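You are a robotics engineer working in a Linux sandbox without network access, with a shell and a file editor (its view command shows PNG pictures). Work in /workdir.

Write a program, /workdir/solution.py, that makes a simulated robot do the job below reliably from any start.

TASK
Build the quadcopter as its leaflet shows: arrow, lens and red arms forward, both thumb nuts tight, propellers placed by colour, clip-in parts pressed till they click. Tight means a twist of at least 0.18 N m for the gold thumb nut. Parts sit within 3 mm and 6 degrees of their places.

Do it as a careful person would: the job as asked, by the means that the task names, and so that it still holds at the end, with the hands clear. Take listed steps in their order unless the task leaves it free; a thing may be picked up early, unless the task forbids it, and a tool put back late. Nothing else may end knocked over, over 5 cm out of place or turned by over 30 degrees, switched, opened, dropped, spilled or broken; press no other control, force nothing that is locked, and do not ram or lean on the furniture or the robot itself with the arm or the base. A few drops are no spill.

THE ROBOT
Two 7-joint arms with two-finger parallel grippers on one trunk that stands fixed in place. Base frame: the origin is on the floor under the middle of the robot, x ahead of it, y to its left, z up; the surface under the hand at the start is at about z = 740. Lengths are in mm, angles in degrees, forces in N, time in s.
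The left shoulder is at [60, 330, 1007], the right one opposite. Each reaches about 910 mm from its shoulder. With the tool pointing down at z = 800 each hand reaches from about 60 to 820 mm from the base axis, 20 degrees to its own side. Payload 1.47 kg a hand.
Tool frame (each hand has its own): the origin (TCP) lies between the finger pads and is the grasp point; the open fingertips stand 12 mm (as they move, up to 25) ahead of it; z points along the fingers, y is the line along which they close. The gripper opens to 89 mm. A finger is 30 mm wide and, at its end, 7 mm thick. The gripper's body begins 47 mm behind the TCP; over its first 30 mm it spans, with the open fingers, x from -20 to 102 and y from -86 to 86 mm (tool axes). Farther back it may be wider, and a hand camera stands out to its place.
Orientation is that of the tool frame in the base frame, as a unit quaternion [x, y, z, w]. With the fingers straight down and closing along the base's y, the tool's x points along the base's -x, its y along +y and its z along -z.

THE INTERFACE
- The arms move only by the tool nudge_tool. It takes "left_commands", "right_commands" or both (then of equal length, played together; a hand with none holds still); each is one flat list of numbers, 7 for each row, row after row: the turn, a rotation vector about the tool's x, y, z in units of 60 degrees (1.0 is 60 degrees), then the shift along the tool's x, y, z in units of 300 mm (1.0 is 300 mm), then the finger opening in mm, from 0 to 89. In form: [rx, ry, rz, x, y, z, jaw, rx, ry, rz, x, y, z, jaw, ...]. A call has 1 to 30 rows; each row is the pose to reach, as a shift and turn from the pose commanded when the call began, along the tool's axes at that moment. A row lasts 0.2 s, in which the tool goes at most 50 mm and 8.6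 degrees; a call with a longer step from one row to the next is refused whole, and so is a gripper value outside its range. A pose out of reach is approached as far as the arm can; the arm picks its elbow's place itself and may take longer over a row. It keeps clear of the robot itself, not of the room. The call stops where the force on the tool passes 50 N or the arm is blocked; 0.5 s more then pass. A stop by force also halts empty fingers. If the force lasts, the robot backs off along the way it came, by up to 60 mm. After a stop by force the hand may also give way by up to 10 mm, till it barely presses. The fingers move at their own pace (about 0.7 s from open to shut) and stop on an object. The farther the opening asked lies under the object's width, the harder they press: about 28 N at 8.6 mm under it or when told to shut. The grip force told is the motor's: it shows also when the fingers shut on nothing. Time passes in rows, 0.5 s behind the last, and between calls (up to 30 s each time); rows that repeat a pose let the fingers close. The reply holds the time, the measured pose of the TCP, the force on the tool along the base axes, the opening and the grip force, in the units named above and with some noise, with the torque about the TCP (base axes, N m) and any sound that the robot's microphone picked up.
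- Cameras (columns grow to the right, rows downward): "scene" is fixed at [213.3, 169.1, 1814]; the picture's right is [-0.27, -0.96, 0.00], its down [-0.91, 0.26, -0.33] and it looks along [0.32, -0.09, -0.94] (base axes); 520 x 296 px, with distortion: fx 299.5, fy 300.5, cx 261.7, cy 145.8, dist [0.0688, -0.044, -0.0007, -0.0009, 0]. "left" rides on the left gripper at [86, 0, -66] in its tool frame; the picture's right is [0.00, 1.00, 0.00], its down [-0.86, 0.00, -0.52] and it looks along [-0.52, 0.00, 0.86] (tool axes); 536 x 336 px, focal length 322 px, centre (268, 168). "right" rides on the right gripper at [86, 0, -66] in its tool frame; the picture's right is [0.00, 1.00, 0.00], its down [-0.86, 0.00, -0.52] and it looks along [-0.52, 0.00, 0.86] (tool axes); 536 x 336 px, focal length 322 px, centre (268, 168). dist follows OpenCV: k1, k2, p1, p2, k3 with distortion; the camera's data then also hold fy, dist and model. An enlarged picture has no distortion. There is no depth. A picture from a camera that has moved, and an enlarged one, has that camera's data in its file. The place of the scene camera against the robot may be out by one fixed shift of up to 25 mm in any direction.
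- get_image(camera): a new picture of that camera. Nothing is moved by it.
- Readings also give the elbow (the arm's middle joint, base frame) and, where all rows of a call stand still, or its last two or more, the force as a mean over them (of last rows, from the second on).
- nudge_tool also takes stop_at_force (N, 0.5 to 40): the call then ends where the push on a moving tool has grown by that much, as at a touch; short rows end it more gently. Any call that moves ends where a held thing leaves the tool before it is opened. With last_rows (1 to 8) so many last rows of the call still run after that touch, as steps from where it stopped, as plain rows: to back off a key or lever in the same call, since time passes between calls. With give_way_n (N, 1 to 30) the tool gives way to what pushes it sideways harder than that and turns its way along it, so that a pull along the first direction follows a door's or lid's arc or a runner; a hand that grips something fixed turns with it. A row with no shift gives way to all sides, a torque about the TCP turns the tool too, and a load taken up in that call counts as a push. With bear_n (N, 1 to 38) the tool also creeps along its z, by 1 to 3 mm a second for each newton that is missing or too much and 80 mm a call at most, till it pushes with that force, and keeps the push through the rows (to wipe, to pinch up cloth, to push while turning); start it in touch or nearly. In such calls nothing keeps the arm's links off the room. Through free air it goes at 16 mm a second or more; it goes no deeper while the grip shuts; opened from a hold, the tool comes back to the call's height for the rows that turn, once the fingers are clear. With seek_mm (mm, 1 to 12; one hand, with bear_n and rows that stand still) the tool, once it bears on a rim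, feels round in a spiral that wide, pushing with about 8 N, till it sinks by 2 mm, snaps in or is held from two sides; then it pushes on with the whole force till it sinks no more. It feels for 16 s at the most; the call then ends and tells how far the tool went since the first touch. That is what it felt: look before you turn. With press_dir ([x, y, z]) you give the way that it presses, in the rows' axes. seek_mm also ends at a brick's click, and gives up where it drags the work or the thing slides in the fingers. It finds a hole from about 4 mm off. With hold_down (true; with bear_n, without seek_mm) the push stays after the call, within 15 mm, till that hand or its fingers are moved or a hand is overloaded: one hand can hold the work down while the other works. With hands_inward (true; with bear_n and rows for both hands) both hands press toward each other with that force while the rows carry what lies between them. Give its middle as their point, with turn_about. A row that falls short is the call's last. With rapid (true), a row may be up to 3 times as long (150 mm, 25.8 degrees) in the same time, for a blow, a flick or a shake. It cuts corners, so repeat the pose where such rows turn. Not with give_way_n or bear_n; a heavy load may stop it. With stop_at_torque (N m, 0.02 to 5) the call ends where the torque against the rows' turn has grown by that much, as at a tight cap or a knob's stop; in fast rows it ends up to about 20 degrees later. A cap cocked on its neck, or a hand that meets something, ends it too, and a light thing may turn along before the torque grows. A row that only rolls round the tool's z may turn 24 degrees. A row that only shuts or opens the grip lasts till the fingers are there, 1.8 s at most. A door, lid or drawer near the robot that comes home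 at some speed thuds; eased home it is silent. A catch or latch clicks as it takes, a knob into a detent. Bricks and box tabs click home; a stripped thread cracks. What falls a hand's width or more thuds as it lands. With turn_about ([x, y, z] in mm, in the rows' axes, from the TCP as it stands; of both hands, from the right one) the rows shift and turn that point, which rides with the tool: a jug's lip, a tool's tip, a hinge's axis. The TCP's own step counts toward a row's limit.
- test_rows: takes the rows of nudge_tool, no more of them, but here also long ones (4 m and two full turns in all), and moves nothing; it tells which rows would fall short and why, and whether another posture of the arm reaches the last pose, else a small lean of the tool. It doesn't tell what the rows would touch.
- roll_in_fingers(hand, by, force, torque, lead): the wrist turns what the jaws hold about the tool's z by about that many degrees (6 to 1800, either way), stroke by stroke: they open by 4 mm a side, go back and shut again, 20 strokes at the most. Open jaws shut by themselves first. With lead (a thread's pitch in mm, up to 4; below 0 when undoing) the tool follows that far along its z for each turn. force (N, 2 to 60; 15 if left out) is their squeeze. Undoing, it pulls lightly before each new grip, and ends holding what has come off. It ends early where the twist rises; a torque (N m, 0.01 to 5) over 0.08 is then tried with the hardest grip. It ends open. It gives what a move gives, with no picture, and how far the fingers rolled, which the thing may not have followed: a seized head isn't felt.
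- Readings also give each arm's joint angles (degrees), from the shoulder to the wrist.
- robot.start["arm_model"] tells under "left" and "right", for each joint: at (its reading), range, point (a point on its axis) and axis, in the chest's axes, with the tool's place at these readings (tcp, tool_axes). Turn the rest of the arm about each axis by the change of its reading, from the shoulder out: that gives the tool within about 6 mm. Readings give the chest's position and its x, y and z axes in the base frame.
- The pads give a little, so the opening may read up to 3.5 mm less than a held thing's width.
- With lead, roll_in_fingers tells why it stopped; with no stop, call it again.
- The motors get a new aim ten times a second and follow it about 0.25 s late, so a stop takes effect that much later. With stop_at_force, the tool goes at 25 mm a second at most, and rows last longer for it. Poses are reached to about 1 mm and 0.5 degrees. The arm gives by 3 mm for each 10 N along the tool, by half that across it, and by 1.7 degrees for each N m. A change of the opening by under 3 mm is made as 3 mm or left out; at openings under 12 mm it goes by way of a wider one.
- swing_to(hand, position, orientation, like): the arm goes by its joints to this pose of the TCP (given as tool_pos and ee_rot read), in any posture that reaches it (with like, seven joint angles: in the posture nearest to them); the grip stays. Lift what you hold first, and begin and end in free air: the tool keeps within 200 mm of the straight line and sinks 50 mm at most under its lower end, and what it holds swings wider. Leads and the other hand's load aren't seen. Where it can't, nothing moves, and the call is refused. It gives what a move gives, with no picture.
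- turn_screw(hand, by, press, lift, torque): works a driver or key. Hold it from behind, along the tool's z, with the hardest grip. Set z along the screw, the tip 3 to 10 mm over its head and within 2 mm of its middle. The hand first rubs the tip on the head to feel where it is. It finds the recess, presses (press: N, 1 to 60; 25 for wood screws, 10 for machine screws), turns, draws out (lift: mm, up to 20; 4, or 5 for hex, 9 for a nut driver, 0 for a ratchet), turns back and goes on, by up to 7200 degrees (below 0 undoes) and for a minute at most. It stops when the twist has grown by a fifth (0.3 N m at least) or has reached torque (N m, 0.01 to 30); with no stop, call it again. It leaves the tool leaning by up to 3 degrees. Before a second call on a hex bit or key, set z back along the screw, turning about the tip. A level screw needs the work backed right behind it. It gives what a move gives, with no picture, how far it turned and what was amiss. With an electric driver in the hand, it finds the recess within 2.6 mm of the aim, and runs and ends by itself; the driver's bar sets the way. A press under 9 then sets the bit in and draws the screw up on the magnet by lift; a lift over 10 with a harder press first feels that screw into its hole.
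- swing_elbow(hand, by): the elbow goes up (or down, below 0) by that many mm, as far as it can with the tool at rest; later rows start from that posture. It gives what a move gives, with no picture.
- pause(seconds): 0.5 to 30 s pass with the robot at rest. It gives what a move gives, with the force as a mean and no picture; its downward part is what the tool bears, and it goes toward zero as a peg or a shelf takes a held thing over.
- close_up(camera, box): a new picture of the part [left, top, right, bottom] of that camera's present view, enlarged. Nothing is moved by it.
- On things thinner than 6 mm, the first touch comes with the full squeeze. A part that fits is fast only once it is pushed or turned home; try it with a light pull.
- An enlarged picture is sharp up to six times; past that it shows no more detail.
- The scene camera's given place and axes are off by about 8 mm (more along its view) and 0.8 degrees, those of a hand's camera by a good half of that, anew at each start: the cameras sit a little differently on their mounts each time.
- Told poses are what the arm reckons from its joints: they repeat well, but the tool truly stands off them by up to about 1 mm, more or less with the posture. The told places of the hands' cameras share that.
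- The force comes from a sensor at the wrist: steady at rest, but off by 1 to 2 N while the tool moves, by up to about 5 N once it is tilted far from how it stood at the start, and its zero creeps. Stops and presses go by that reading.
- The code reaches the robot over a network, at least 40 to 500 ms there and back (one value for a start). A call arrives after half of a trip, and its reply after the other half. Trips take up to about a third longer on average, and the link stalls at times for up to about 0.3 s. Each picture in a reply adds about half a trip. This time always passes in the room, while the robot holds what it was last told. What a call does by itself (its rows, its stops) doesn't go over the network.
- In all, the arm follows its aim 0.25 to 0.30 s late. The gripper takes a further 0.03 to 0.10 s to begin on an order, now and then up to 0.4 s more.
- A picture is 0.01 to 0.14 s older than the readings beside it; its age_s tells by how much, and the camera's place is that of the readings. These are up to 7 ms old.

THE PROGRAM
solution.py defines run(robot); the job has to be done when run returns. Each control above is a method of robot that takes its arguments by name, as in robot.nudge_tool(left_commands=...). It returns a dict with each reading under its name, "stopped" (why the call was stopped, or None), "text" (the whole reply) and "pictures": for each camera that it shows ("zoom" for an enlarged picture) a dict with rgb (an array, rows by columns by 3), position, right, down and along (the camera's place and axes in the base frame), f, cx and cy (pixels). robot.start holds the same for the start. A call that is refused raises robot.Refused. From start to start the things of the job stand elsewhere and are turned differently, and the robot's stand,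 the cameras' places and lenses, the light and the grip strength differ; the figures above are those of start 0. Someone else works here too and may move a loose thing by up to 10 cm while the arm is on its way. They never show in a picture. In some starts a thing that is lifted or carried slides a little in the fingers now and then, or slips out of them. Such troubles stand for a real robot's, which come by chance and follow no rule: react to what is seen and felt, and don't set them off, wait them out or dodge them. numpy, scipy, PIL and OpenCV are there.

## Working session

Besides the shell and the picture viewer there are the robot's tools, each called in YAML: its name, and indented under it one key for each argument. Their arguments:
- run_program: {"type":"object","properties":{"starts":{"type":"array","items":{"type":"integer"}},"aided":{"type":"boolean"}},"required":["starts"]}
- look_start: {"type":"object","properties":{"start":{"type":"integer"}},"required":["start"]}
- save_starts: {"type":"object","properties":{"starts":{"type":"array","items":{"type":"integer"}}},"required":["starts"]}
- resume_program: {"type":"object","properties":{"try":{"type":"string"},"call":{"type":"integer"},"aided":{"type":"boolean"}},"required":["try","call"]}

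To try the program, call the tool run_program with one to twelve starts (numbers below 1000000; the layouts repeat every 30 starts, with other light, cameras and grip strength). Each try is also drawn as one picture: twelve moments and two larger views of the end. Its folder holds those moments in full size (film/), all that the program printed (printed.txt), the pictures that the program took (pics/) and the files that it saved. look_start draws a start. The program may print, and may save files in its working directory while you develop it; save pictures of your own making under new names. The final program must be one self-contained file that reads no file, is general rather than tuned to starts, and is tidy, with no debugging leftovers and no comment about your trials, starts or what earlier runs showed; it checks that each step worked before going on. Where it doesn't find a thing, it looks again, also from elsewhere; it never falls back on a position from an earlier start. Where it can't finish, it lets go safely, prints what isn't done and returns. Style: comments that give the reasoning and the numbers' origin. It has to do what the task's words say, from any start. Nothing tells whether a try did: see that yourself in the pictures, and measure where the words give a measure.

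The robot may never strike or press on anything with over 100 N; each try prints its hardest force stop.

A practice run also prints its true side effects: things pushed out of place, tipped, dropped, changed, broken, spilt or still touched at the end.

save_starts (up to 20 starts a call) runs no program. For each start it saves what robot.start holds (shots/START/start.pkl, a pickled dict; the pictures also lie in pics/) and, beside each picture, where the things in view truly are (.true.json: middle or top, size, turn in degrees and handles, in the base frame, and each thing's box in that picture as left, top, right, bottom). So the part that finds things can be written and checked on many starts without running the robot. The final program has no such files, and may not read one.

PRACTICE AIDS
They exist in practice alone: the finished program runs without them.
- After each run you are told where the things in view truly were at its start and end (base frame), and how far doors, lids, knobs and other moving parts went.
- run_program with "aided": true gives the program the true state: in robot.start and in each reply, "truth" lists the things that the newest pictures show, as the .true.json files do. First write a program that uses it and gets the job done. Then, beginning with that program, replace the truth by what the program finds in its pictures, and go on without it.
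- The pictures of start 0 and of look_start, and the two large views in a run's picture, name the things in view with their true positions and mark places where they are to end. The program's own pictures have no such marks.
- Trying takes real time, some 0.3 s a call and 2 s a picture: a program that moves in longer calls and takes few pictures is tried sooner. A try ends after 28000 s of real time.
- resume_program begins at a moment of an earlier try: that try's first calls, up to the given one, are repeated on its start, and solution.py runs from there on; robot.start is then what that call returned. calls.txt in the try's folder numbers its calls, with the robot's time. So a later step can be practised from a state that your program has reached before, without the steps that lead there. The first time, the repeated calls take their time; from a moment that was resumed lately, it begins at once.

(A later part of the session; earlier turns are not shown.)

```bash
cd /workdir && cat src/g_handling.py
```

```text
# ---------------------------------------------------------------------------
# Moving about, looking and handling
# ---------------------------------------------------------------------------
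EMPTY = 0.7  # fingers shut on nothing read less than this; on a blade, the thinnest thing, they read 1.5


class Load:
    """A thing in the fingers: its pose in the tool frame, and the pinch by which it is held."""

    def __init__(self, thing, T, pinch, opening):
        self.thing, self.T, self.pinch, self.opening = thing, T, pinch, opening
        self.share = 0.0  # how well it fitted in the last picture
        self.astray = False  # whether it may sit quite otherwise than it is thought to


class Worker:
    def __init__(self, robot):
        self.rig, self.bench = Rig(robot), Bench()
        self.planner = Planner(self.rig, self.bench)
        self.ready = False  # whether the cameras are calibrated and the bench is surveyed
        self.attempt = 0  # how often the present action has gone wrong

    # -- moving about --

    def carried(self, hand):
        bodies = [(whole_hand(round(max(hand.opening, hand.jaw))), np.eye(4))]
        return bodies + ([(hand.load.thing.kind.shape, hand.load.T)] if hand.load else [])

    def mind_load(self, hand):
        """Tells from the opening whether the load is still held as it was taken."""
        load = hand.load
        if load and hand.opening < EMPTY:
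            hand.load = None
            raise Trouble(f"the {load.thing.kind.name} slipped out of the fingers")
        if load and not load.astray and abs(hand.opening - load.opening) > 3.5:
            load.astray = True
            raise Trouble(f"the {load.thing.kind.name} has turned over between the fingers")

    def height(self, hand, T):
        return min(lowest(shape, T @ local) for shape, local in self.carried(hand)) - self.bench.level

    def slide(self, hand, T, slow=False):
        """A straight move that has to arrive; slow ones end at a touch."""
        for _ in range(2):
            reply = hand.follow([T], mm=12, stop_at_force=6) if slow else hand.follow([T], mm=30)
            self.mind_load(hand)
            if reply["stopped"]:
                break
            if gap(hand.tool, T)[0] < 3:
                return
        raise Trouble(f"the {hand.name} hand didn't get where it was sent")

    def rise(self, hand):
        if self.height(hand, hand.tool) < CLEAR - 15:
            high = self.planner.above(hand, hand.tool, self.carried(hand))
            inward = unit((hand.shoulder - hand.tool[:3, 3]) * (1, 1, 0))
            hand.follow([high[0] if high else pose(CLEAR * (Z + 0.3 * inward)) @ hand.tool], mm=35)
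            self.mind_load(hand)

    def swings_clear(self, hand, start, end):
        bodies = self.carried(hand)
        low = min(CLEAR - 20, self.height(hand, hand.arm.forward(start)[0]) - 5)
        for share in np.linspace(0, 1, 13)[1:-1]:
            T = hand.arm.forward(start + (end - start) * share)[0]
            if self.height(hand, T) < low or any(self.bench.behind(shape, T @ local) < 5 for shape, local in bodies):
                return False
        return True

    def swing(self, hand, T, joints):
        """By the joints to a pose in free air: at once, or else by way of a high pose near the robot."""
        between = []
        for share in (0.5, 0, 1):
            bearing = hand.arm.bearing(hand.tool) * (1 - share) + hand.arm.bearing(T) * share
            roll = np.clip(hand.roll(hand.tool) * (1 - share) + hand.roll(T) * share, -150, 150)
            between.append(tool_at(hand.shoulder + carry(turn(Z, bearing), (460, 0, 10)), bearing + roll))
        for route in ([], between[:1], between[1:]):
            stops = [(P, hand.arm.posture(P)) for P in route] + [(T, joints)]
            postures = [hand.joints] + [posture for _, posture in stops]
            if all(self.swings_clear(hand, a, b) for a, b in zip(postures, postures[1:])):
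                try:
                    for P, posture in stops:
                        if hand.swing_to(P, posture)["stopped"]:
                            self.mind_load(hand)
                            raise Trouble(f"the {hand.name} arm was stopped on its way")
                    return
                except self.rig.robot.Refused:
                    continue
        raise Trouble(f"the {hand.name} arm found no way")

    def travel(self, hand, T, alone=True):
        """Brings the tool to T through free air, having sent the other hand aside."""
        if alone:
            self.park(self.rig.other(hand))
        hand.parked = False
        high = self.planner.above(hand, T, self.carried(hand))
        if high is None:
            raise Trouble(f"a pose is out of the {hand.name} hand's reach")
        self.rise(hand)
        self.swing(hand, *high)
        self.mind_load(hand)
        if self.height(hand, T) < CLEAR - 1 or hand.jaw and abs(hand.opening - hand.jaw) > 3:
            self.slide(hand, T)

    def park(self, hand):
        if not hand.parked:
            self.travel(hand, tool_at((330, hand.side * 590, 1000), hand.side * 45), alone=False)
            hand.parked = True

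    # -- looking --

    def viewpoints(self, hand, target, wishes):
        """For each wished (distance, roll, pitch) of the camera, the nearest pose that the hand can take."""
        # Each new attempt looks from other sides, in case glare or a shadow was to blame.
        bodies, poses, aside = self.carried(hand), [], (0, 25, -25)[self.attempt % 3]
        changes = sorted(((d, r, p) for d in (0, 50, 110) for r in range(-180, 180, 30) for p in (0, -12, 12, 25)),
                         key=lambda c: c[0] / 2 + abs(c[1]) / 2 + abs(c[2]))
        for distance, roll, pitch in wishes:
            for d, r, p in changes:
                T = viewpoint(target, distance + d, heading(target - hand.shoulder) + roll + aside + r, pitch + p)
                if (self.height(hand, T) > CLEAR - 1 and all(gap(T, other)[1] > 20 for other in poses)
                        and self.planner.above(hand, T, bodies)):
                    poses.append(T)
                    break
        return poses

    def picture_of(self, hand, points, *subjects):
        picture = hand.picture(points)
        picture.blockers = self.bench.hiders(*subjects)
        if hand.load and hand.load.thing not in subjects:
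            picture.hands.append((hand.load.thing.kind.shape, picture.tool @ hand.load.T))
        return picture

    def views(self, hand, thing, wishes, margin=12):
        points = np.vstack([carry(thing.T, thing.kind.shape.points) + margin * v for v in (X, -X, Y, -Y)])
        pictures = []
        for T in self.viewpoints(hand, thing.middle, wishes):
            self.travel(hand, T)
            pictures.append(self.picture_of(hand, points, thing))
        if not pictures:
            raise Trouble(f"the {hand.name} camera can't get near the {thing.kind.name}")
        return pictures

    def nearest_hand(self, point):
        return min(self.rig.hands, key=lambda hand: norm(point - hand.shoulder) - 120 * (not hand.parked))

    def overview(self, spots, distance=430):
        """Pictures from straight above these spots."""
        pictures = {hand: [] for hand in self.rig.hands}
        for x, y in spots:
            target = np.array([x, y, self.bench.level])
            hand = self.rig.left if y > 0 else self.rig.right
            for T in self.viewpoints(hand, target, [(distance, -heading(target - hand.shoulder), 0)]):
                self.travel(hand, T)
                pictures[hand].append(hand.picture())
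        return pictures

    def locate(self, thing, hand):
        """A close look at a loose thing from two sides. Forgets it where it isn't there."""
        kind, bench = thing.kind, self.bench
        distance = 175 + 0.5 * kind.shape.radius
        pictures = self.views(hand, thing, [(distance, -45, 22), (distance, 45, 38)])
        fit = fit_pose(kind.shape, thing.T, pictures, stiffness(6, 5), (5, 3, 1.5, 1))
        if fit.share < 0.65 or len(kind.rests) > 1 and kind not in ARMS:
            floor, perched = max(bench.floor(thing.middle), lowest(kind.shape, thing.T) - 3), bench.perched(thing)
            other = bench.seek(kind, pictures, thing.middle, 25, floor, bench.masked(pictures[0], kind, perched, thing), perched)
            fit = other if other and other.merit > fit.merit else fit
        if kind in PROPELLERS:
            over = turned_about(np.eye(4), Z * BLADE_LEVEL, turn(X, 180))
            twins = [fit_pose(kind.shape, T, pictures, stiffness(6, 5), (2, 1.5, 1)) for T in (fit.T, fit.T @ over)]
            fit = max(twins, key=lambda twin: twin.merit)
        if kind is BATTERY and abs(fit.T[2, 2]) > 0.7:
            # Only its label tells its top from its underside.
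            over = turned_about(np.eye(4), kind.shape.middle, turn(Y, 180))
            upright = fit.T if fit.T[2, 2] > 0 else fit.T @ over
            fit.T = upright if printed(upright @ shift(z=kind.shape.high[2]), pictures) else upright @ over
        if fit.share < 0.42 or fit.matched < 3 * kind.shape.radius:
            if not thing.seen:
                bench.duds.append((kind, thing.middle))
            bench.things.remove(thing)
            raise Trouble(f"the {kind.name} isn't where it was seen")
        thing.T, thing.seen = fit.T, True
        return pictures

    # -- handling --

    def close_on(self, hand, thing, grasp):
        """Shuts the fingers, which draws the part to their middle."""
        pinch = grasp.pinch
        hand.set_jaw(0)
        if not pinch.width - 4.5 < hand.opening < pinch.width + 4.5 or hand.opening < EMPTY:
            return False
        T = inv(hand.tool) @ thing.T
        middle, across = carry(T, pinch.middle), T[:3, :3] @ pinch.across
        T = shift(y=-middle[1]) @ turned_about(T, middle, swing(across, Y * np.sign(across[1])))
        hand.load = Load(thing, T, pinch, hand.opening)
        return True

    def check_load(self, hand, picture=None):
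        """Measures how the held part sits in the fingers; it may have slid or turned between the pads."""
        load, shape = hand.load, hand.load.thing.kind.shape
        self.mind_load(hand)
        picture = picture or hand.picture(carry(hand.tool @ load.T, shape.points))
        picture.blockers = self.bench.hiders(load.thing)
        # The pads leave a part free along x and z and about y, and hold it in the other ways.
        prior = stiffness((1.2, 2.5, 1.2), (1.2, 0.5, 1.2), load.pinch.middle, load.T[:3, :3]) / (1 if load.pinch.firm else 9)
        fit = near = fit_pose(shape, picture.tool @ load.T, [picture], prior, (2.5, 1.5, 1, 0.7))
        # One picture tells depth poorly, so a part is taken to have slid far only where that fits much better.
        if fit.share < max(0.5, 0.7 * load.share):
            middle = carry(load.T, load.pinch.middle)
            for x, z, angle in itertools.product((0, -5, 5), (0, -4, 4), (0, -14, 14)):
                T = picture.tool @ shift(x, 0, z) @ turned_about(load.T, middle, turn(Y, angle))
                other = fit_pose(shape, T, [picture], prior / 4, (4, 2.5, 1.5, 0.7))
                fit = other if other.merit > max(fit.merit, 1.5 * near.merit) else fit
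        if fit.share > 0.35:
            load.T, load.share = inv(picture.tool) @ fit.T, fit.share
        return fit.share > 0.35

    def grip(self, pick, pictures, alone=True):
        """Makes a planned grasp, after a last look from just before it."""
        hand, thing, grasp, shape = pick.hand, pick.thing, pick.grasp, pick.thing.kind.shape
        hand.jaw = grasp.opening(pick.spare)
        try:
            self.travel(hand, thing.T @ pick.T @ shift(z=-APPROACH), alone)
        except Trouble:
            self.planner.failed.append((hand, thing.T @ pick.T))
            raise
        picture = self.picture_of(hand, carry(thing.T, shape.points), thing)
        fit = fit_pose(shape, thing.T, [picture], stiffness(2, 1.5) if pictures else stiffness(0.5, 1), (3, 2, 1, 0.7))
        if fit.share > 0.33 and pictures:
            fit = fit_pose(shape, fit.T, pictures + [picture], stiffness(3, 3), (4, 2, 1, 0.7))
        if fit.share < 0.33:
            raise Trouble(f"the {thing.kind.name} no longer lies as it did")
        thing.T = fit.T
        if thing.kind is HUB:
            self.bench.move_hub(fit.T)
        goal = thing.T @ pick.T
        hand.follow([goal @ shift(z=-APPROACH + 8), goal], mm=10, stop_at_force=5)
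        if gap(hand.tool, goal)[0] > 2.5 or not self.close_on(hand, thing, grasp):
            self.planner.failed.append((hand, goal))
            self.let_go(hand, hand.opening if hand.jaw == 0 else grasp.pinch.width)
            raise Trouble(f"the fingers didn't close on the {thing.kind.name} as they should")

    def take(self, pick, pictures):
        hand, thing = pick.hand, pick.thing
        self.grip(pick, pictures)
        perched, down = self.bench.perched(thing), hand.tool
        self.bench.things.remove(thing)
        # Straight up at first, off any peg.
        lifted = shift(z=22) @ down
        if hand.arm.posture(lifted) is not None:
            hand.follow([lifted], mm=8, stop_at_force=30)
            self.mind_load(hand)
        if perched and self.bench.fit_core([self.picture_of(hand, None)], 3) is False:
            hand.follow([down], mm=8, stop_at_force=5)
            self.bench.things.append(thing)
            self.let_go(hand, hand.opening)
            raise Trouble(f"the quadcopter comes up with the {thing.kind.name}")
        self.rise(hand)
        if not self.check_load(hand):
            raise Trouble(f"the {thing.kind.name} doesn't sit in the fingers as it should")

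    def shove(self, thing):
        """Pushes a part along the bench with shut fingers; tells whether there was a way to."""
        plan = self.planner.shove(thing)
        if plan:
            hand, T, way = plan
            hand.jaw = 0.0
            self.travel(hand, shift(z=APPROACH) @ T)
            self.slide(hand, T, slow=True)
            hand.follow([pose(way) @ T], mm=5, stop_at_force=5)
            thing.T = pose(hand.tool[:3, 3] - T[:3, 3]) @ thing.T
            hand.follow([pose(-0.1 * way) @ hand.tool, pose(APPROACH * Z - 0.1 * way) @ hand.tool], mm=15)
        return bool(plan)

    def let_go(self, hand, width):
        """Opens a little, then draws back along the fingers."""
        hand.set_jaw(width + 9)
        hand.load = None
        hand.follow([hand.tool @ shift(z=-30), hand.tool @ shift(z=-APPROACH)], mm=15)

    def put_down(self, hand, T):
        """Lowers the held thing until it touches down at T, and leaves it there."""
        load = hand.load
        goal = T @ inv(load.T)
        self.travel(hand, shift(z=60) @ goal)
        hand.follow([shift(z=-6) @ goal], mm=8, stop_at_force=3.5)
        load.thing.T = hand.tool @ load.T
        self.mind_load(hand)
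        if hand.tool[2, 3] - goal[2, 3] > 12 and not load.astray:
            load.astray = True
            self.bench.kept_free.append(load.thing.body)
            raise Trouble(f"something lies where the {load.thing.kind.name} was to be put down")
        self.bench.things.append(load.thing)
        self.let_go(hand, hand.opening)

    def lay_aside(self, hand, step=None):
        load, tool = hand.load, inv(hand.load.T)
        # If the part can't be laid in any of its rests, it is set down as it hangs from the fingers.
        for rests, fall in ((load.thing.kind.rests, 0.4), (load.thing.kind.rests, 6), ([-tool[:3, 2]], 20)):
            T = self.planner.rest_for(hand, load.thing, tool, load.pinch.width, rests, step, fall)
            if T is not None:
                return self.put_down(hand, T)
        raise Trouble(f"there is no place to put the {load.thing.kind.name} down")

    def hand_over(self, giver, step):
        """The other hand takes the part from another side; returns that hand."""
        load, taker = giver.load, self.rig.other(giver)
        thing, shape = load.thing, load.thing.kind.shape
        # The part never sits just as planned; if need be, less room between the hands will do.
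        situation = giver, thing, inv(load.T), load.pinch.width, step
        meeting = self.planner.meeting(*situation) or self.planner.meeting(*situation, gap=0.5)
        if meeting is None:
            raise Trouble(f"the {thing.kind.name} can't be handed over")
        _, grasp, T = meeting
        self.travel(giver, T @ inv(load.T))
        self.check_load(giver)
        thing.T = giver.tool @ load.T
        taker.jaw = grasp.opening(6)
        self.travel(taker, thing.T @ grasp.T @ shift(z=-APPROACH - 60), alone=False)
        self.slide(taker, thing.T @ grasp.T @ shift(z=-30))
        picture = taker.picture(carry(thing.T, shape.points))
        picture.hands.append((fingers(round(giver.opening)), giver.tool))
        fit = fit_pose(shape, thing.T, [picture], stiffness(2, 1.2), (3, 2, 1, 0.7))
        thing.T = fit.T if fit.share > 0.35 else thing.T
        taker.follow([thing.T @ grasp.T @ shift(z=-18), thing.T @ grasp.T], mm=6, stop_at_force=3)
        taken = gap(taker.tool, thing.T @ grasp.T)[0] < 3 and self.close_on(taker, thing, grasp)
        leaver = giver if taken else taker
        self.let_go(leaver, load.pinch.width if taken else grasp.pinch.width)
        leaver.follow([leaver.tool @ shift(z=-60)])
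        self.park(leaver)
        if not taken or not self.check_load(taker):
            raise Trouble(f"handing the {thing.kind.name} over went wrong")
        return taker
```

```bash
cd /workdir && cat src/f_plans.py
```

```text
# ---------------------------------------------------------------------------
# Choosing grasps and places
# ---------------------------------------------------------------------------
CLEAR = 115.0  # nothing on the bench stands higher than this, the built mast (97 mm) included
# Height of the TCP over a nut's underside while it is turned: the fingertips then pass 2.5 mm
# over the battery's frame, which stands 11 mm high.
NUT_GRIP = 13.5 + tip_reach(26)
SWEPT = Shape([("body", prism(circle(100), -46, 25)), ("body", prism(circle(216), -300, -46))])  # by a rolling hand
# The middle lines of the finished quadcopter, in the hub's frame.
SPINE = np.array([carry(turn(Z, a), (r, 0, 0)) for a in range(45, 360, 90) for r in range(0, 151, 15)]
                 + [(0, y, 0) for y in range(-105, 106, 15)])
# The height at which a fingertip presses, if not the top: on an arm's root, and inside the plate's frame.
PRESS_LEVEL = {RED_ARM: 34, WHITE_ARM: 34, PLATE: 3}
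MEETING_SPOTS = np.array([(540, 0), (470, 0), (600, 0), (540, 140), (540, -140), (450, 220), (450, -220)])
APPROACH = 55.0  # length of the straight, slow way in to a grasp


class Grasp:
    """A pose of the tool in a part's frame, on one of its pinches."""

    def __init__(self, kind, pinch, T, cost):
        self.kind, self.pinch, self.T, self.cost = kind, pinch, T, cost
        self.shut = whole_hand(round(pinch.width))

    def opening(self, spare):
        return min(89, round(self.pinch.width) + 2 * spare)

    def fits(self):
        """Whether nothing but the pads would touch the part."""
        return all(room(whole_hand(self.opening(spare)), self.T, [(self.kind.shape, np.eye(4))], 1) > 0.4 for spare in (1, 5))


@functools.lru_cache(maxsize=None)
def grasps_of(kind, aside=0):
    """All ways to take a kind: each pinch, from all round it, at several depths, either way round.

    The pinch lies aside mm from the pads' middle line.
    """
    grasps = []
    for pinch in kind.pinches:
        first = -Z if abs(pinch.across[2]) < 0.5 else X
        for angle in np.arange(0, 360, 7.5):
            along = carry(turn(pinch.across, angle), first)
            half = np.abs(along) @ pinch.half
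            for overlap, y, x in itertools.product((15, 11.5, 8.7, 6.5, 5), (pinch.across, -pinch.across), {aside, -aside}):
                if overlap < 2 * half + 7:
                    T = pose(pinch.middle, np.c_[np.cross(y, along), y, along]) @ shift(x, 0, overlap - half - tip_reach(pinch.width))
                    grasps.append(Grasp(kind, pinch, T, pinch.cost + 0.05 * max(0, 12 - overlap) ** 2 + aside / 5))
    return grasps, np.array([grasp.T for grasp in grasps]), np.array([grasp.cost for grasp in grasps])


def lean_of(T):
    """Degrees by which the fingers of one or many tool poses point away from straight down."""
    return np.degrees(np.arccos(np.clip(-T[..., 2, 2], -1, 1)))


def lowest_tip(grasps, tools):
    """The height of the fingertips' lowest corner for each grasp, from its tool pose."""
    tips = np.array([tip_reach(grasp.pinch.width) for grasp in grasps])
    return tools[:, 2, 3] + tips * tools[:, 2, 2] - 15 * np.abs(tools[:, 2, 0])


def laying_cost(kind, up, aside=0):
    """What each grasp costs when the part is laid on the bench with it, in that rest."""
    grasps, local, _ = grasps_of(kind, aside)
    tools = lying(kind, up, 0, 0, 0, 0) @ local
    lays = (lean_of(tools) < 80) & (np.abs(tools[:, 2, 1]) < 0.2) & (lowest_tip(grasps, tools) > 1.2)
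    return np.where(lays, 0.02 * lean_of(tools), np.inf)


def levelled(kind, T):
    """A round part's pose with its y level, so that one of its pinches closes level."""
    if kind.folds or abs(T[2, 2]) > 0.999:
        return T
    return T @ turn(Z, heading(T[2, :3]))


class Pick:
    """A grasp that a hand can make on a thing where it lies.

    spare is the gap to each open finger. T is the tool's pose in the thing's frame; it differs
    from the grasp's where the fingers come askew and turn the thing square as they shut.
    """

    def __init__(self, hand, thing, grasp, T, spare, cost):
        self.hand, self.thing, self.grasp, self.T, self.spare, self.cost = hand, thing, grasp, T, spare, cost


class Planner:
    def __init__(self, rig, bench):
        self.rig, self.bench = rig, bench
        self.failed = []  # (hand, tool pose) at which a grasp has gone wrong

    def above(self, hand, T, bodies):
        """The pose in free air over T, and its posture; bodies are what the tool carries, itself included."""
        rise = max(0, self.bench.level + CLEAR - min(lowest(shape, T @ local) for shape, local in bodies))
        inward = unit((hand.shoulder - T[:3, 3]) * (1, 1, 0))
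        for slant in (0, 0.5, 1, -0.5) if rise else (0,):
            high = pose(rise * (Z + slant * inward)) @ T
            joints = hand.arm.posture(high)
            if joints is not None and all(self.bench.behind(shape, high @ local) > 5 for shape, local in bodies):
                return high, joints
        return None

    def reaches(self, hand, T, shape):
        """Whether the hand can go to T, back from it along its fingers, and up from either."""
        back = T @ shift(z=-APPROACH)
        # On its way up the wrist passes the shoulder's height, and the elbow folds no closer than that.
        return all(hand.arm.span(P) > 255 and hand.arm.posture(P) is not None and self.above(hand, P, [(shape, np.eye(4))])
                   for P in (T, back))

    def picks(self, thing, hands, extra=0.0, skew=0, aside=0, budget=600):
        """The grasps that can be made on a thing, cheapest first. extra is a further cost for each grasp."""
        thing.T = levelled(thing.kind, thing.T)
        grasps, local, cost = grasps_of(thing.kind, aside)
        squared = turned_about(thing.T, thing.middle, turn(Z, skew))
        tools, lean = squared @ local, lean_of(squared @ local)
        corner = lowest_tip(grasps, tools)
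        cost = np.where((lean < 80) & (corner > self.bench.floor(thing.middle) - 7), cost + extra + 0.02 * lean + abs(skew) / 8, np.inf)
        cost[corner < self.bench.level + 1.5] = np.inf
        queue = []
        for hand in hands:
            stretch = norm(wrist_of(tools) - hand.shoulder)
            total = np.where(stretch < 722, cost + stretch / 1000, np.inf)
            # After a failure the same grasp is avoided, and to a lesser degree the same posture.
            for who, old in self.failed:
                total += 2.5 * (np.abs(tools - old)[:, :3] @ (1, 1, 1, 0.1) < 0.6).all(1)
                total += 1.5 * (who is hand) * (norm(wrist_of(tools) - wrist_of(old)) < 90)
            queue += [(total[i], len(queue) + i, hand, i) for i in np.flatnonzero(np.isfinite(total))]
        queue = [(total, n, hand, grasps[i]) for n, (total, _, hand, i) in enumerate(queue)]
        heapq.heapify(queue)
        while queue and budget:
            total, n, hand, entry = heapq.heappop(queue)
            if isinstance(entry, Pick):
                yield entry
                continue
            T = squared @ entry.T
            if not entry.fits or hand.arm.posture(T) is None:
                continue
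            budget -= 1
            least = self.bench.room(entry.shut, T, thing, enough=5)
            for spare in (8, 5, 3) if least > 1.2 else ():
                opened = whole_hand(entry.opening(spare))
                gaps = [self.bench.room(opened, T @ shift(z=-back), thing, enough=5) for back in (0, APPROACH / 2)]
                if min(gaps) > 1.2 and (not skew or room(opened, T, [thing.body]) > 1.5):
                    if self.reaches(hand, T, opened):
                        # Tight places and a wrist near its end stop cost more; it waits for its turn again.
                        total += 0.25 * (5 - min(gaps + [least])) + 0.15 * (8 - spare) + abs(hand.roll(T)) / 300
                        heapq.heappush(queue, (total, n, hand, Pick(hand, thing, entry, inv(thing.T) @ T, spare, total)))
                    break

    def can_set(self, hand, T, width, *but, spare=0.8):
        """Whether the hand can let go of something that wide at T."""
        shapes = [whole_hand(min(89, round(width) + wider)) for wider in (0, 8)]
        return (hand.arm.posture(T) is not None and all(self.bench.room(shape, T, *but, enough=2) > spare for shape in shapes)
                and self.reaches(hand, T, shapes[1]))

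    def seat_for(self, hand, tool, width, step, *but, spare=0.8):
        """Of the seats that are all right for a part, the one that suits the hand best; tool is in the part's frame."""
        hub, bodies = self.bench.hub.T, [(whole_hand(round(width)), np.eye(4)), (step.kind.shape, inv(tool))]
        for seat in sorted(step.seats, key=lambda seat: abs(hand.roll(hub @ seat @ tool))):
            T = hub @ seat @ tool
            if self.can_set(hand, T, width, *but, spare=spare) and self.above(hand, shift(z=step.hover) @ T, bodies):
                return seat
        return None

    def mounting_cost(self, step):
        """What each grasp costs when the part is pressed home with it."""
        grasps, local, _ = grasps_of(step.kind)
        lean = lean_of(local)
        firm = np.array([grasp.pinch.firm for grasp in grasps])
        cost = np.where(firm & (lean < step.lean + 1), 0.04 * lean, np.inf)
        if step.kind is MAST:
            # Only a camera on the side of the rod sees the rod's end, and only one that looks down sees the socket too.
            cost += 3 * ramp(lean, 45, 68)
            cost[local[:, 2, 0] > -0.3] = np.inf
        if step.kind is CAMERA:
            # From behind, the thumb nut hides its frame.
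            cost[local[:, 1, 0] < -0.5] = np.inf
        return cost

    def direct(self, thing, step, hands):
        """A pick after which the part can go straight to its seat."""
        for pick in itertools.islice(self.picks(thing, hands, self.mounting_cost(step)), 60):
            if self.seat_for(pick.hand, pick.grasp.T, pick.grasp.pinch.width, step, thing) is not None:
                return pick
        return None

    def free_spots(self, hand, kind, *but):
        """Places on the bare bench with room for a part and the fingers round it, handiest first."""
        others = self.bench.bodies(*but) + self.bench.kept_free
        taken = cKDTree(np.vstack([carry(T, shape.probes)[:, :2] for shape, T in others] + [self.bench.foreign]))
        spots = np.array([(x, hand.side * y) for x in range(250, 700, 20) for y in range(-200, 520, 20)], float)
        spare = np.minimum(taken.query(spots)[0] - 10, spots[:, 0] - self.bench.edge - 25) - kind.shape.radius
        cost = norm(spots - (400, hand.side * 230)) - 5 * np.minimum(spare, 45)
        good = [spots[i] for i in np.argsort(cost) if spare[i] > 5 and self.bench.floor(spots[i]) == self.bench.level]
        chosen = []
        for spot in good:
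            if len(chosen) < 4 and all(norm(spot - other) > 70 for other in chosen):
                chosen.append(spot)
        return chosen

    def rest_for(self, hand, thing, tool, width, rests, step=None, fall=0.4):
        """Where the hand can lay a part down, if possible so that it can then go straight to its seat.

        Where the fingertips reach lower than the part, it may be left to fall by so many mm.
        """
        kind, options, spots = thing.kind, [], self.free_spots(hand, thing.kind, thing)
        for number, up in enumerate(rests):
            if not kind.folds and abs(up[2]) < 0.99:
                # A round part lies on any side: take the one on which the fingers close level.
                side = unit(np.cross(tool[:3, 1], Z) if abs(tool[2, 1]) < 0.7 else tool[:3, 2] * (1, 1, 0))
                sides = [s * side * np.sqrt(1 - up[2] ** 2) + up[2] * Z for s in (-1, 1)]
            else:
                sides = [up]
            for up in sides:
                lift = max(0, 1.2 - lowest(whole_hand(round(width)), lying(kind, up, 0, 0, 0, 0) @ tool))
                if lean_of(swing(up, Z) @ tool) < 80 and lift <= fall:
                    for (rank, spot), yaw in itertools.product(enumerate(spots), range(0, 360, 30)):
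                        T = lying(kind, up, yaw, *spot, self.bench.level + lift)
                        options.append((10 * number + rank + abs(hand.roll(T @ tool)) / 180, len(options), T))
        feasible = (T for _, _, T in sorted(options)[:100] if self.can_set(hand, T @ tool, width, thing))
        best, least, was = None, np.inf, thing.T
        for T in itertools.islice(feasible, 14 if step else 1):
            thing.T = T
            onward = step and self.direct(thing, step, self.rig.hands)
            thing.T, cost = was, onward.cost if onward else 50
            if cost < least:
                best, least = T, cost
            if least < 4:
                break
        return best

    def relay(self, thing, rests):
        """A pick after which the part can be laid down nearby in one of these rests."""
        # In a tight place the fingers may have to come askew, or take the part with the pads' edge.
        for skew, aside in ((0, 0), (0, 5), (12, 0), (-12, 0), (0, 10), (24, 0), (-24, 0)):
            extra = np.min([laying_cost(thing.kind, up, aside) for up in rests], axis=0) if thing.kind is not MAST else 0.0
            for pick in itertools.islice(self.picks(thing, self.rig.hands, extra, skew, aside), 25):
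                if self.rest_for(pick.hand, thing, pick.grasp.T, pick.grasp.pinch.width, rests) is not None:
                    return pick
        return None

    def any_pick(self, thing):
        """A pick after which a part can be laid down in any rest; failing that, any at all; or None."""
        return self.relay(thing, thing.kind.rests) or next(self.picks(thing, self.rig.hands), None)

    def shove(self, thing):
        """For a part that can't be pinched: a hand, its pose with shut fingers behind it, and a way into the open; or None."""
        bench, shut, options = self.bench, whole_hand(0), []
        for angle in range(0, 360, 15):
            way = carry(turn(Z, angle), 45 * X)
            places = [pose(way * share) @ thing.T for share in (0.15, 0.3, 0.5, 0.75, 1)]
            if bench.holds(thing.middle + 2 * way) and all(room(thing.kind.shape, T, bench.bodies(thing)) > -2.5 for T in places):
                options.append((room(thing.kind.shape, places[-1], bench.hiders(thing), 40), angle, way))
        tips = (*thing.middle[:2], max(bench.floor(thing.middle), lowest(*thing.body)) + 3 + tip_reach(0))
        for _, angle, way in sorted(options, reverse=True):
            for aside, yaw in itertools.product((0, 6, -6, 12, -12), range(angle, angle + 360, 45)):
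                # Pushed at its far end, a long part would only swing round.
                poses = (tool_at(tips + carry(turn(Z, angle), (-back, aside, 0)), yaw) for back in range(10, 60, 3))
                T = next((T for T in poses if room(shut, T, [thing.body]) > 2.5), None)
                if T is not None and all(bench.room(shut, pose(way * share) @ T, thing, enough=2) > 1.5 for share in (0, 0.3, 0.6, 1)):
                    for hand in self.rig.hands:
                        if abs(hand.roll(T)) < 120 and self.reaches(hand, T, shut) and self.reaches(hand, pose(way) @ T, shut):
                            return hand, T, way
        return None

    def meeting(self, giver, thing, tool, width, step, gap=2.5, worst=np.inf):
        """How the other hand can take a part over: cost, grasp and the part's pose in the air, or None.

        gap is what has to stay between the hands; grasps that cost more than worst aren't tried.
        """
        kind, taker = thing.kind, self.rig.other(giver)
        grasps, local, cost = grasps_of(kind)
        # Failing a grasp that mounts the part, one that lays it down the right way up will do.
        cost = cost + np.minimum(self.mounting_cost(step), np.where(laying_cost(kind, kind.rests[0]) < 1, 4, np.inf))
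        cost[local[:, :3, 2] @ tool[:3, 2] > 0.2] = np.inf
        placed = 0
        for i in np.argsort(cost)[:600]:
            grasp = grasps[i]
            if cost[i] >= worst or placed > 5:
                break
            pairs = ((round(width), grasp.opening(6)), (round(width) + 10, grasp.opening(0)))
            if all(room(whole_hand(b), grasp.T, [(whole_hand(min(89, a)), tool)], 3) > gap for a, b in pairs) and grasp.fits:
                T, placed = self.meeting_place(giver, tool, taker, grasp.T), placed + 1
                if T is not None:
                    return cost[i], grasp, T
        return None

    def meeting_place(self, giver, given, taker, taken):
        """A pose of the part before the chest at which both hands come from their own sides."""
        left, right = (given, taken) if giver.side > 0 else (taken, given)
        apart, mean = unit(right[:3, 2] - left[:3, 2]), left[:3, 2] + right[:3, 2]
        level = swing(apart, Y)
        # If the part should fall, it is better off beside the quadcopter than on it.
        for x, y in sorted(MEETING_SPOTS, key=lambda spot: -min(220, norm(spot - self.bench.hub.T[:2, 3]))):
            options = []
            for angle in range(0, 360, 20):
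                T, postures = shift(x, y, self.bench.level + 260) @ turn(Y, angle) @ level, []
                for (hand, tool), back in itertools.product(((giver, given), (taker, taken)), (0, APPROACH + 60)):
                    postures.append(hand.arm.posture(T @ tool @ shift(z=-back)))
                    if postures[-1] is None or self.bench.behind(whole_hand(40), T @ tool @ shift(z=-back)) < 8:
                        break
                else:
                    ease = sum(np.abs(joints[[4, 6]]).sum() for joints in postures) / 600 + (T[:3, :3] @ mean)[2]
                    options.append((ease, len(options), T))
            if options:
                return min(options)[2]
        return None

    def handover(self, thing, step):
        """The pick after which the other hand can take the part over best."""
        tried, best, least = set(), None, np.inf
        for pick in itertools.islice(self.picks(thing, self.rig.hands), 300):
            if pick.cost > least:
                break
            grasp = pick.grasp
            alike = (grasp.pinch.width, *np.round([*grasp.pinch.middle, grasp.cost, lean_of(grasp.T) / 30], 0))
            if alike not in tried:
                tried.add(alike)
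                meeting = self.meeting(pick.hand, thing, grasp.T, grasp.pinch.width, step, worst=least - pick.cost)
                if meeting:
                    best, least = pick, pick.cost + meeting[0]
        return best

    def steadying(self, thing, worker, shape, at):
        """A pick on the hub's end that is far from a built part, clear of the hand that works there; or None."""
        holder, hub, options = self.rig.other(worker), self.bench.hub, []
        for grasp in grasps_of(HUB)[0]:
            T = hub.T @ grasp.T
            if grasp.pinch.middle[1] * thing.seat[1, 3] < 0 and lean_of(T) < 62:
                apart = norm(wrist_of(T) - wrist_of(at))
                options.append((grasp.cost + lean_of(T) / 30 - min(apart, 260) / 50 + abs(holder.roll(T)) / 180, len(options), grasp))
        for cost, _, grasp in sorted(options):
            T = hub.T @ grasp.T
            if (grasp.fits and room(whole_hand(grasp.opening(6)), T, [(shape, at)], 12) > 10
                    and all(self.can_set(holder, T @ shift(z=-back), grasp.opening(2), hub, spare=1.5) for back in (0, 25))):
                return Pick(holder, hub, grasp, grasp.T, 6, cost)
        return None

    def by_side(self, thing):
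        """Both hands; first the one on whose side of the hub a built part is."""
        return sorted(self.rig.hands, key=lambda hand: -hand.side * (thing.middle - self.bench.hub.middle)[1])

    def on_nut(self, nut):
        """A hand, its pose over a nut, and the other hand's hold on the hub."""
        for hand in self.by_side(nut):
            # Half-way through its range, the wrist can roll either way.
            over = tool_at(carry(nut.T, (0, 0, NUT_GRIP)), heading(nut.middle - hand.shoulder))
            hold = self.reaches(hand, over, whole_hand(40)) and self.steadying(nut, hand, SWEPT, over)
            if hold:
                return hand, over, hold
        raise Trouble("the hands have no room to turn the nut and hold the quadcopter")

    def on_beam(self, arm):
        """A pick on a mounted arm's beam and the other hand's hold on the hub; either may be None."""
        grasps, local, _ = grasps_of(arm.kind)
        beam = np.array([grasp.pinch.width == 18 for grasp in grasps]) & (lean_of(local) < 25)
        # Best is a grasp far from the root, with the camera facing the hub.
        pick = next(self.picks(arm, self.by_side(arm)[:1], np.where(beam, -local[:, 0, 3] / 20 - local[:, 0, 0], np.inf)), None)
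        return pick, pick and self.steadying(arm, pick.hand, whole_hand(40), arm.T @ pick.T)

    def fingertip(self, thing):
        """A hand and its pose for pressing on the middle of a mounted part with shut fingers, or None."""
        top = carry(thing.T, thing.anchor + Z * PRESS_LEVEL.get(thing.kind, thing.kind.shape.high[2]))
        for hand in sorted(self.rig.hands, key=lambda hand: hand.parked):
            for roll in (0, 30, -30, 60, -60, 90, -90):
                T = tool_at(top + Z * tip_reach(0), heading(top - hand.shoulder) + roll)
                if self.bench.room(whole_hand(0), T, thing, enough=2) > 1 and self.reaches(hand, T, whole_hand(0)):
                    return hand, T
        return None

    def in_the_way(self, site):
        """The loose parts that lie where the quadcopter or the fingers beside it will be."""
        spine = cKDTree(carry(site, SPINE)[:, :2])
        return [thing for kind in PARTS for thing in self.bench.loose(kind)
                if spine.query(carry(thing.T, kind.shape.probes)[:, :2])[0].min() < 38]

    def site(self):
        """Where to build: a pose of the hub at which both hands reach all four motors; None if it may stay."""
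        bench, hub = self.bench, self.bench.hub
        motors = SPINE[norm(SPINE) > 149]
        trees = [(thing, cKDTree(carry(thing.T, thing.kind.shape.probes)[:, :2])) for thing in bench.things if thing is not hub]
        places = [pose((*hub.T[:2, 3], bench.level)) @ turn(Z, heading(hub.T[:3, 0]))]
        places += [shift(x, y, bench.level) @ turn(Z, yaw)
                   for x in range(340, 561, 20) for y in range(-120, 121, 20) for yaw in (0, -15, 15)]
        points = np.array([carry(T, SPINE)[:, :2] for T in places])
        ends = np.array([carry(T, motors)[:, :2] for T in places])
        stretch = np.max([norm(ends - hand.shoulder[:2]).max(1) for hand in self.rig.hands], axis=0)
        # A part that is dropped near the bench's edge might go over it.
        margin = points[..., 0].min(1) - bench.edge
        cost = np.where((stretch < 700) & (margin > 30), stretch / 200 + ramp(stretch, 660, 700) + 0.7 * ramp(margin, 100, 50), np.inf)
        # With the studs side by side, each hand turns the nut on its side while the other holds the far end.
        cost[0] += -0.5 if abs(hub.T[1, 1]) > 0.93 else np.inf
        for thing, tree in trees:
            distance = tree.query(points)[0].min(1)
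            # An arm's motor is 16 mm in radius, and the fingers beside an arm reach out 30 mm.
            cost += np.where(distance < 28, 100, 0) if thing.kind in BOARDS else 3 * (distance < 40) + ramp(distance, 70, 40)
        best = int(np.argmin(cost))
        return places[best] if best else None
```

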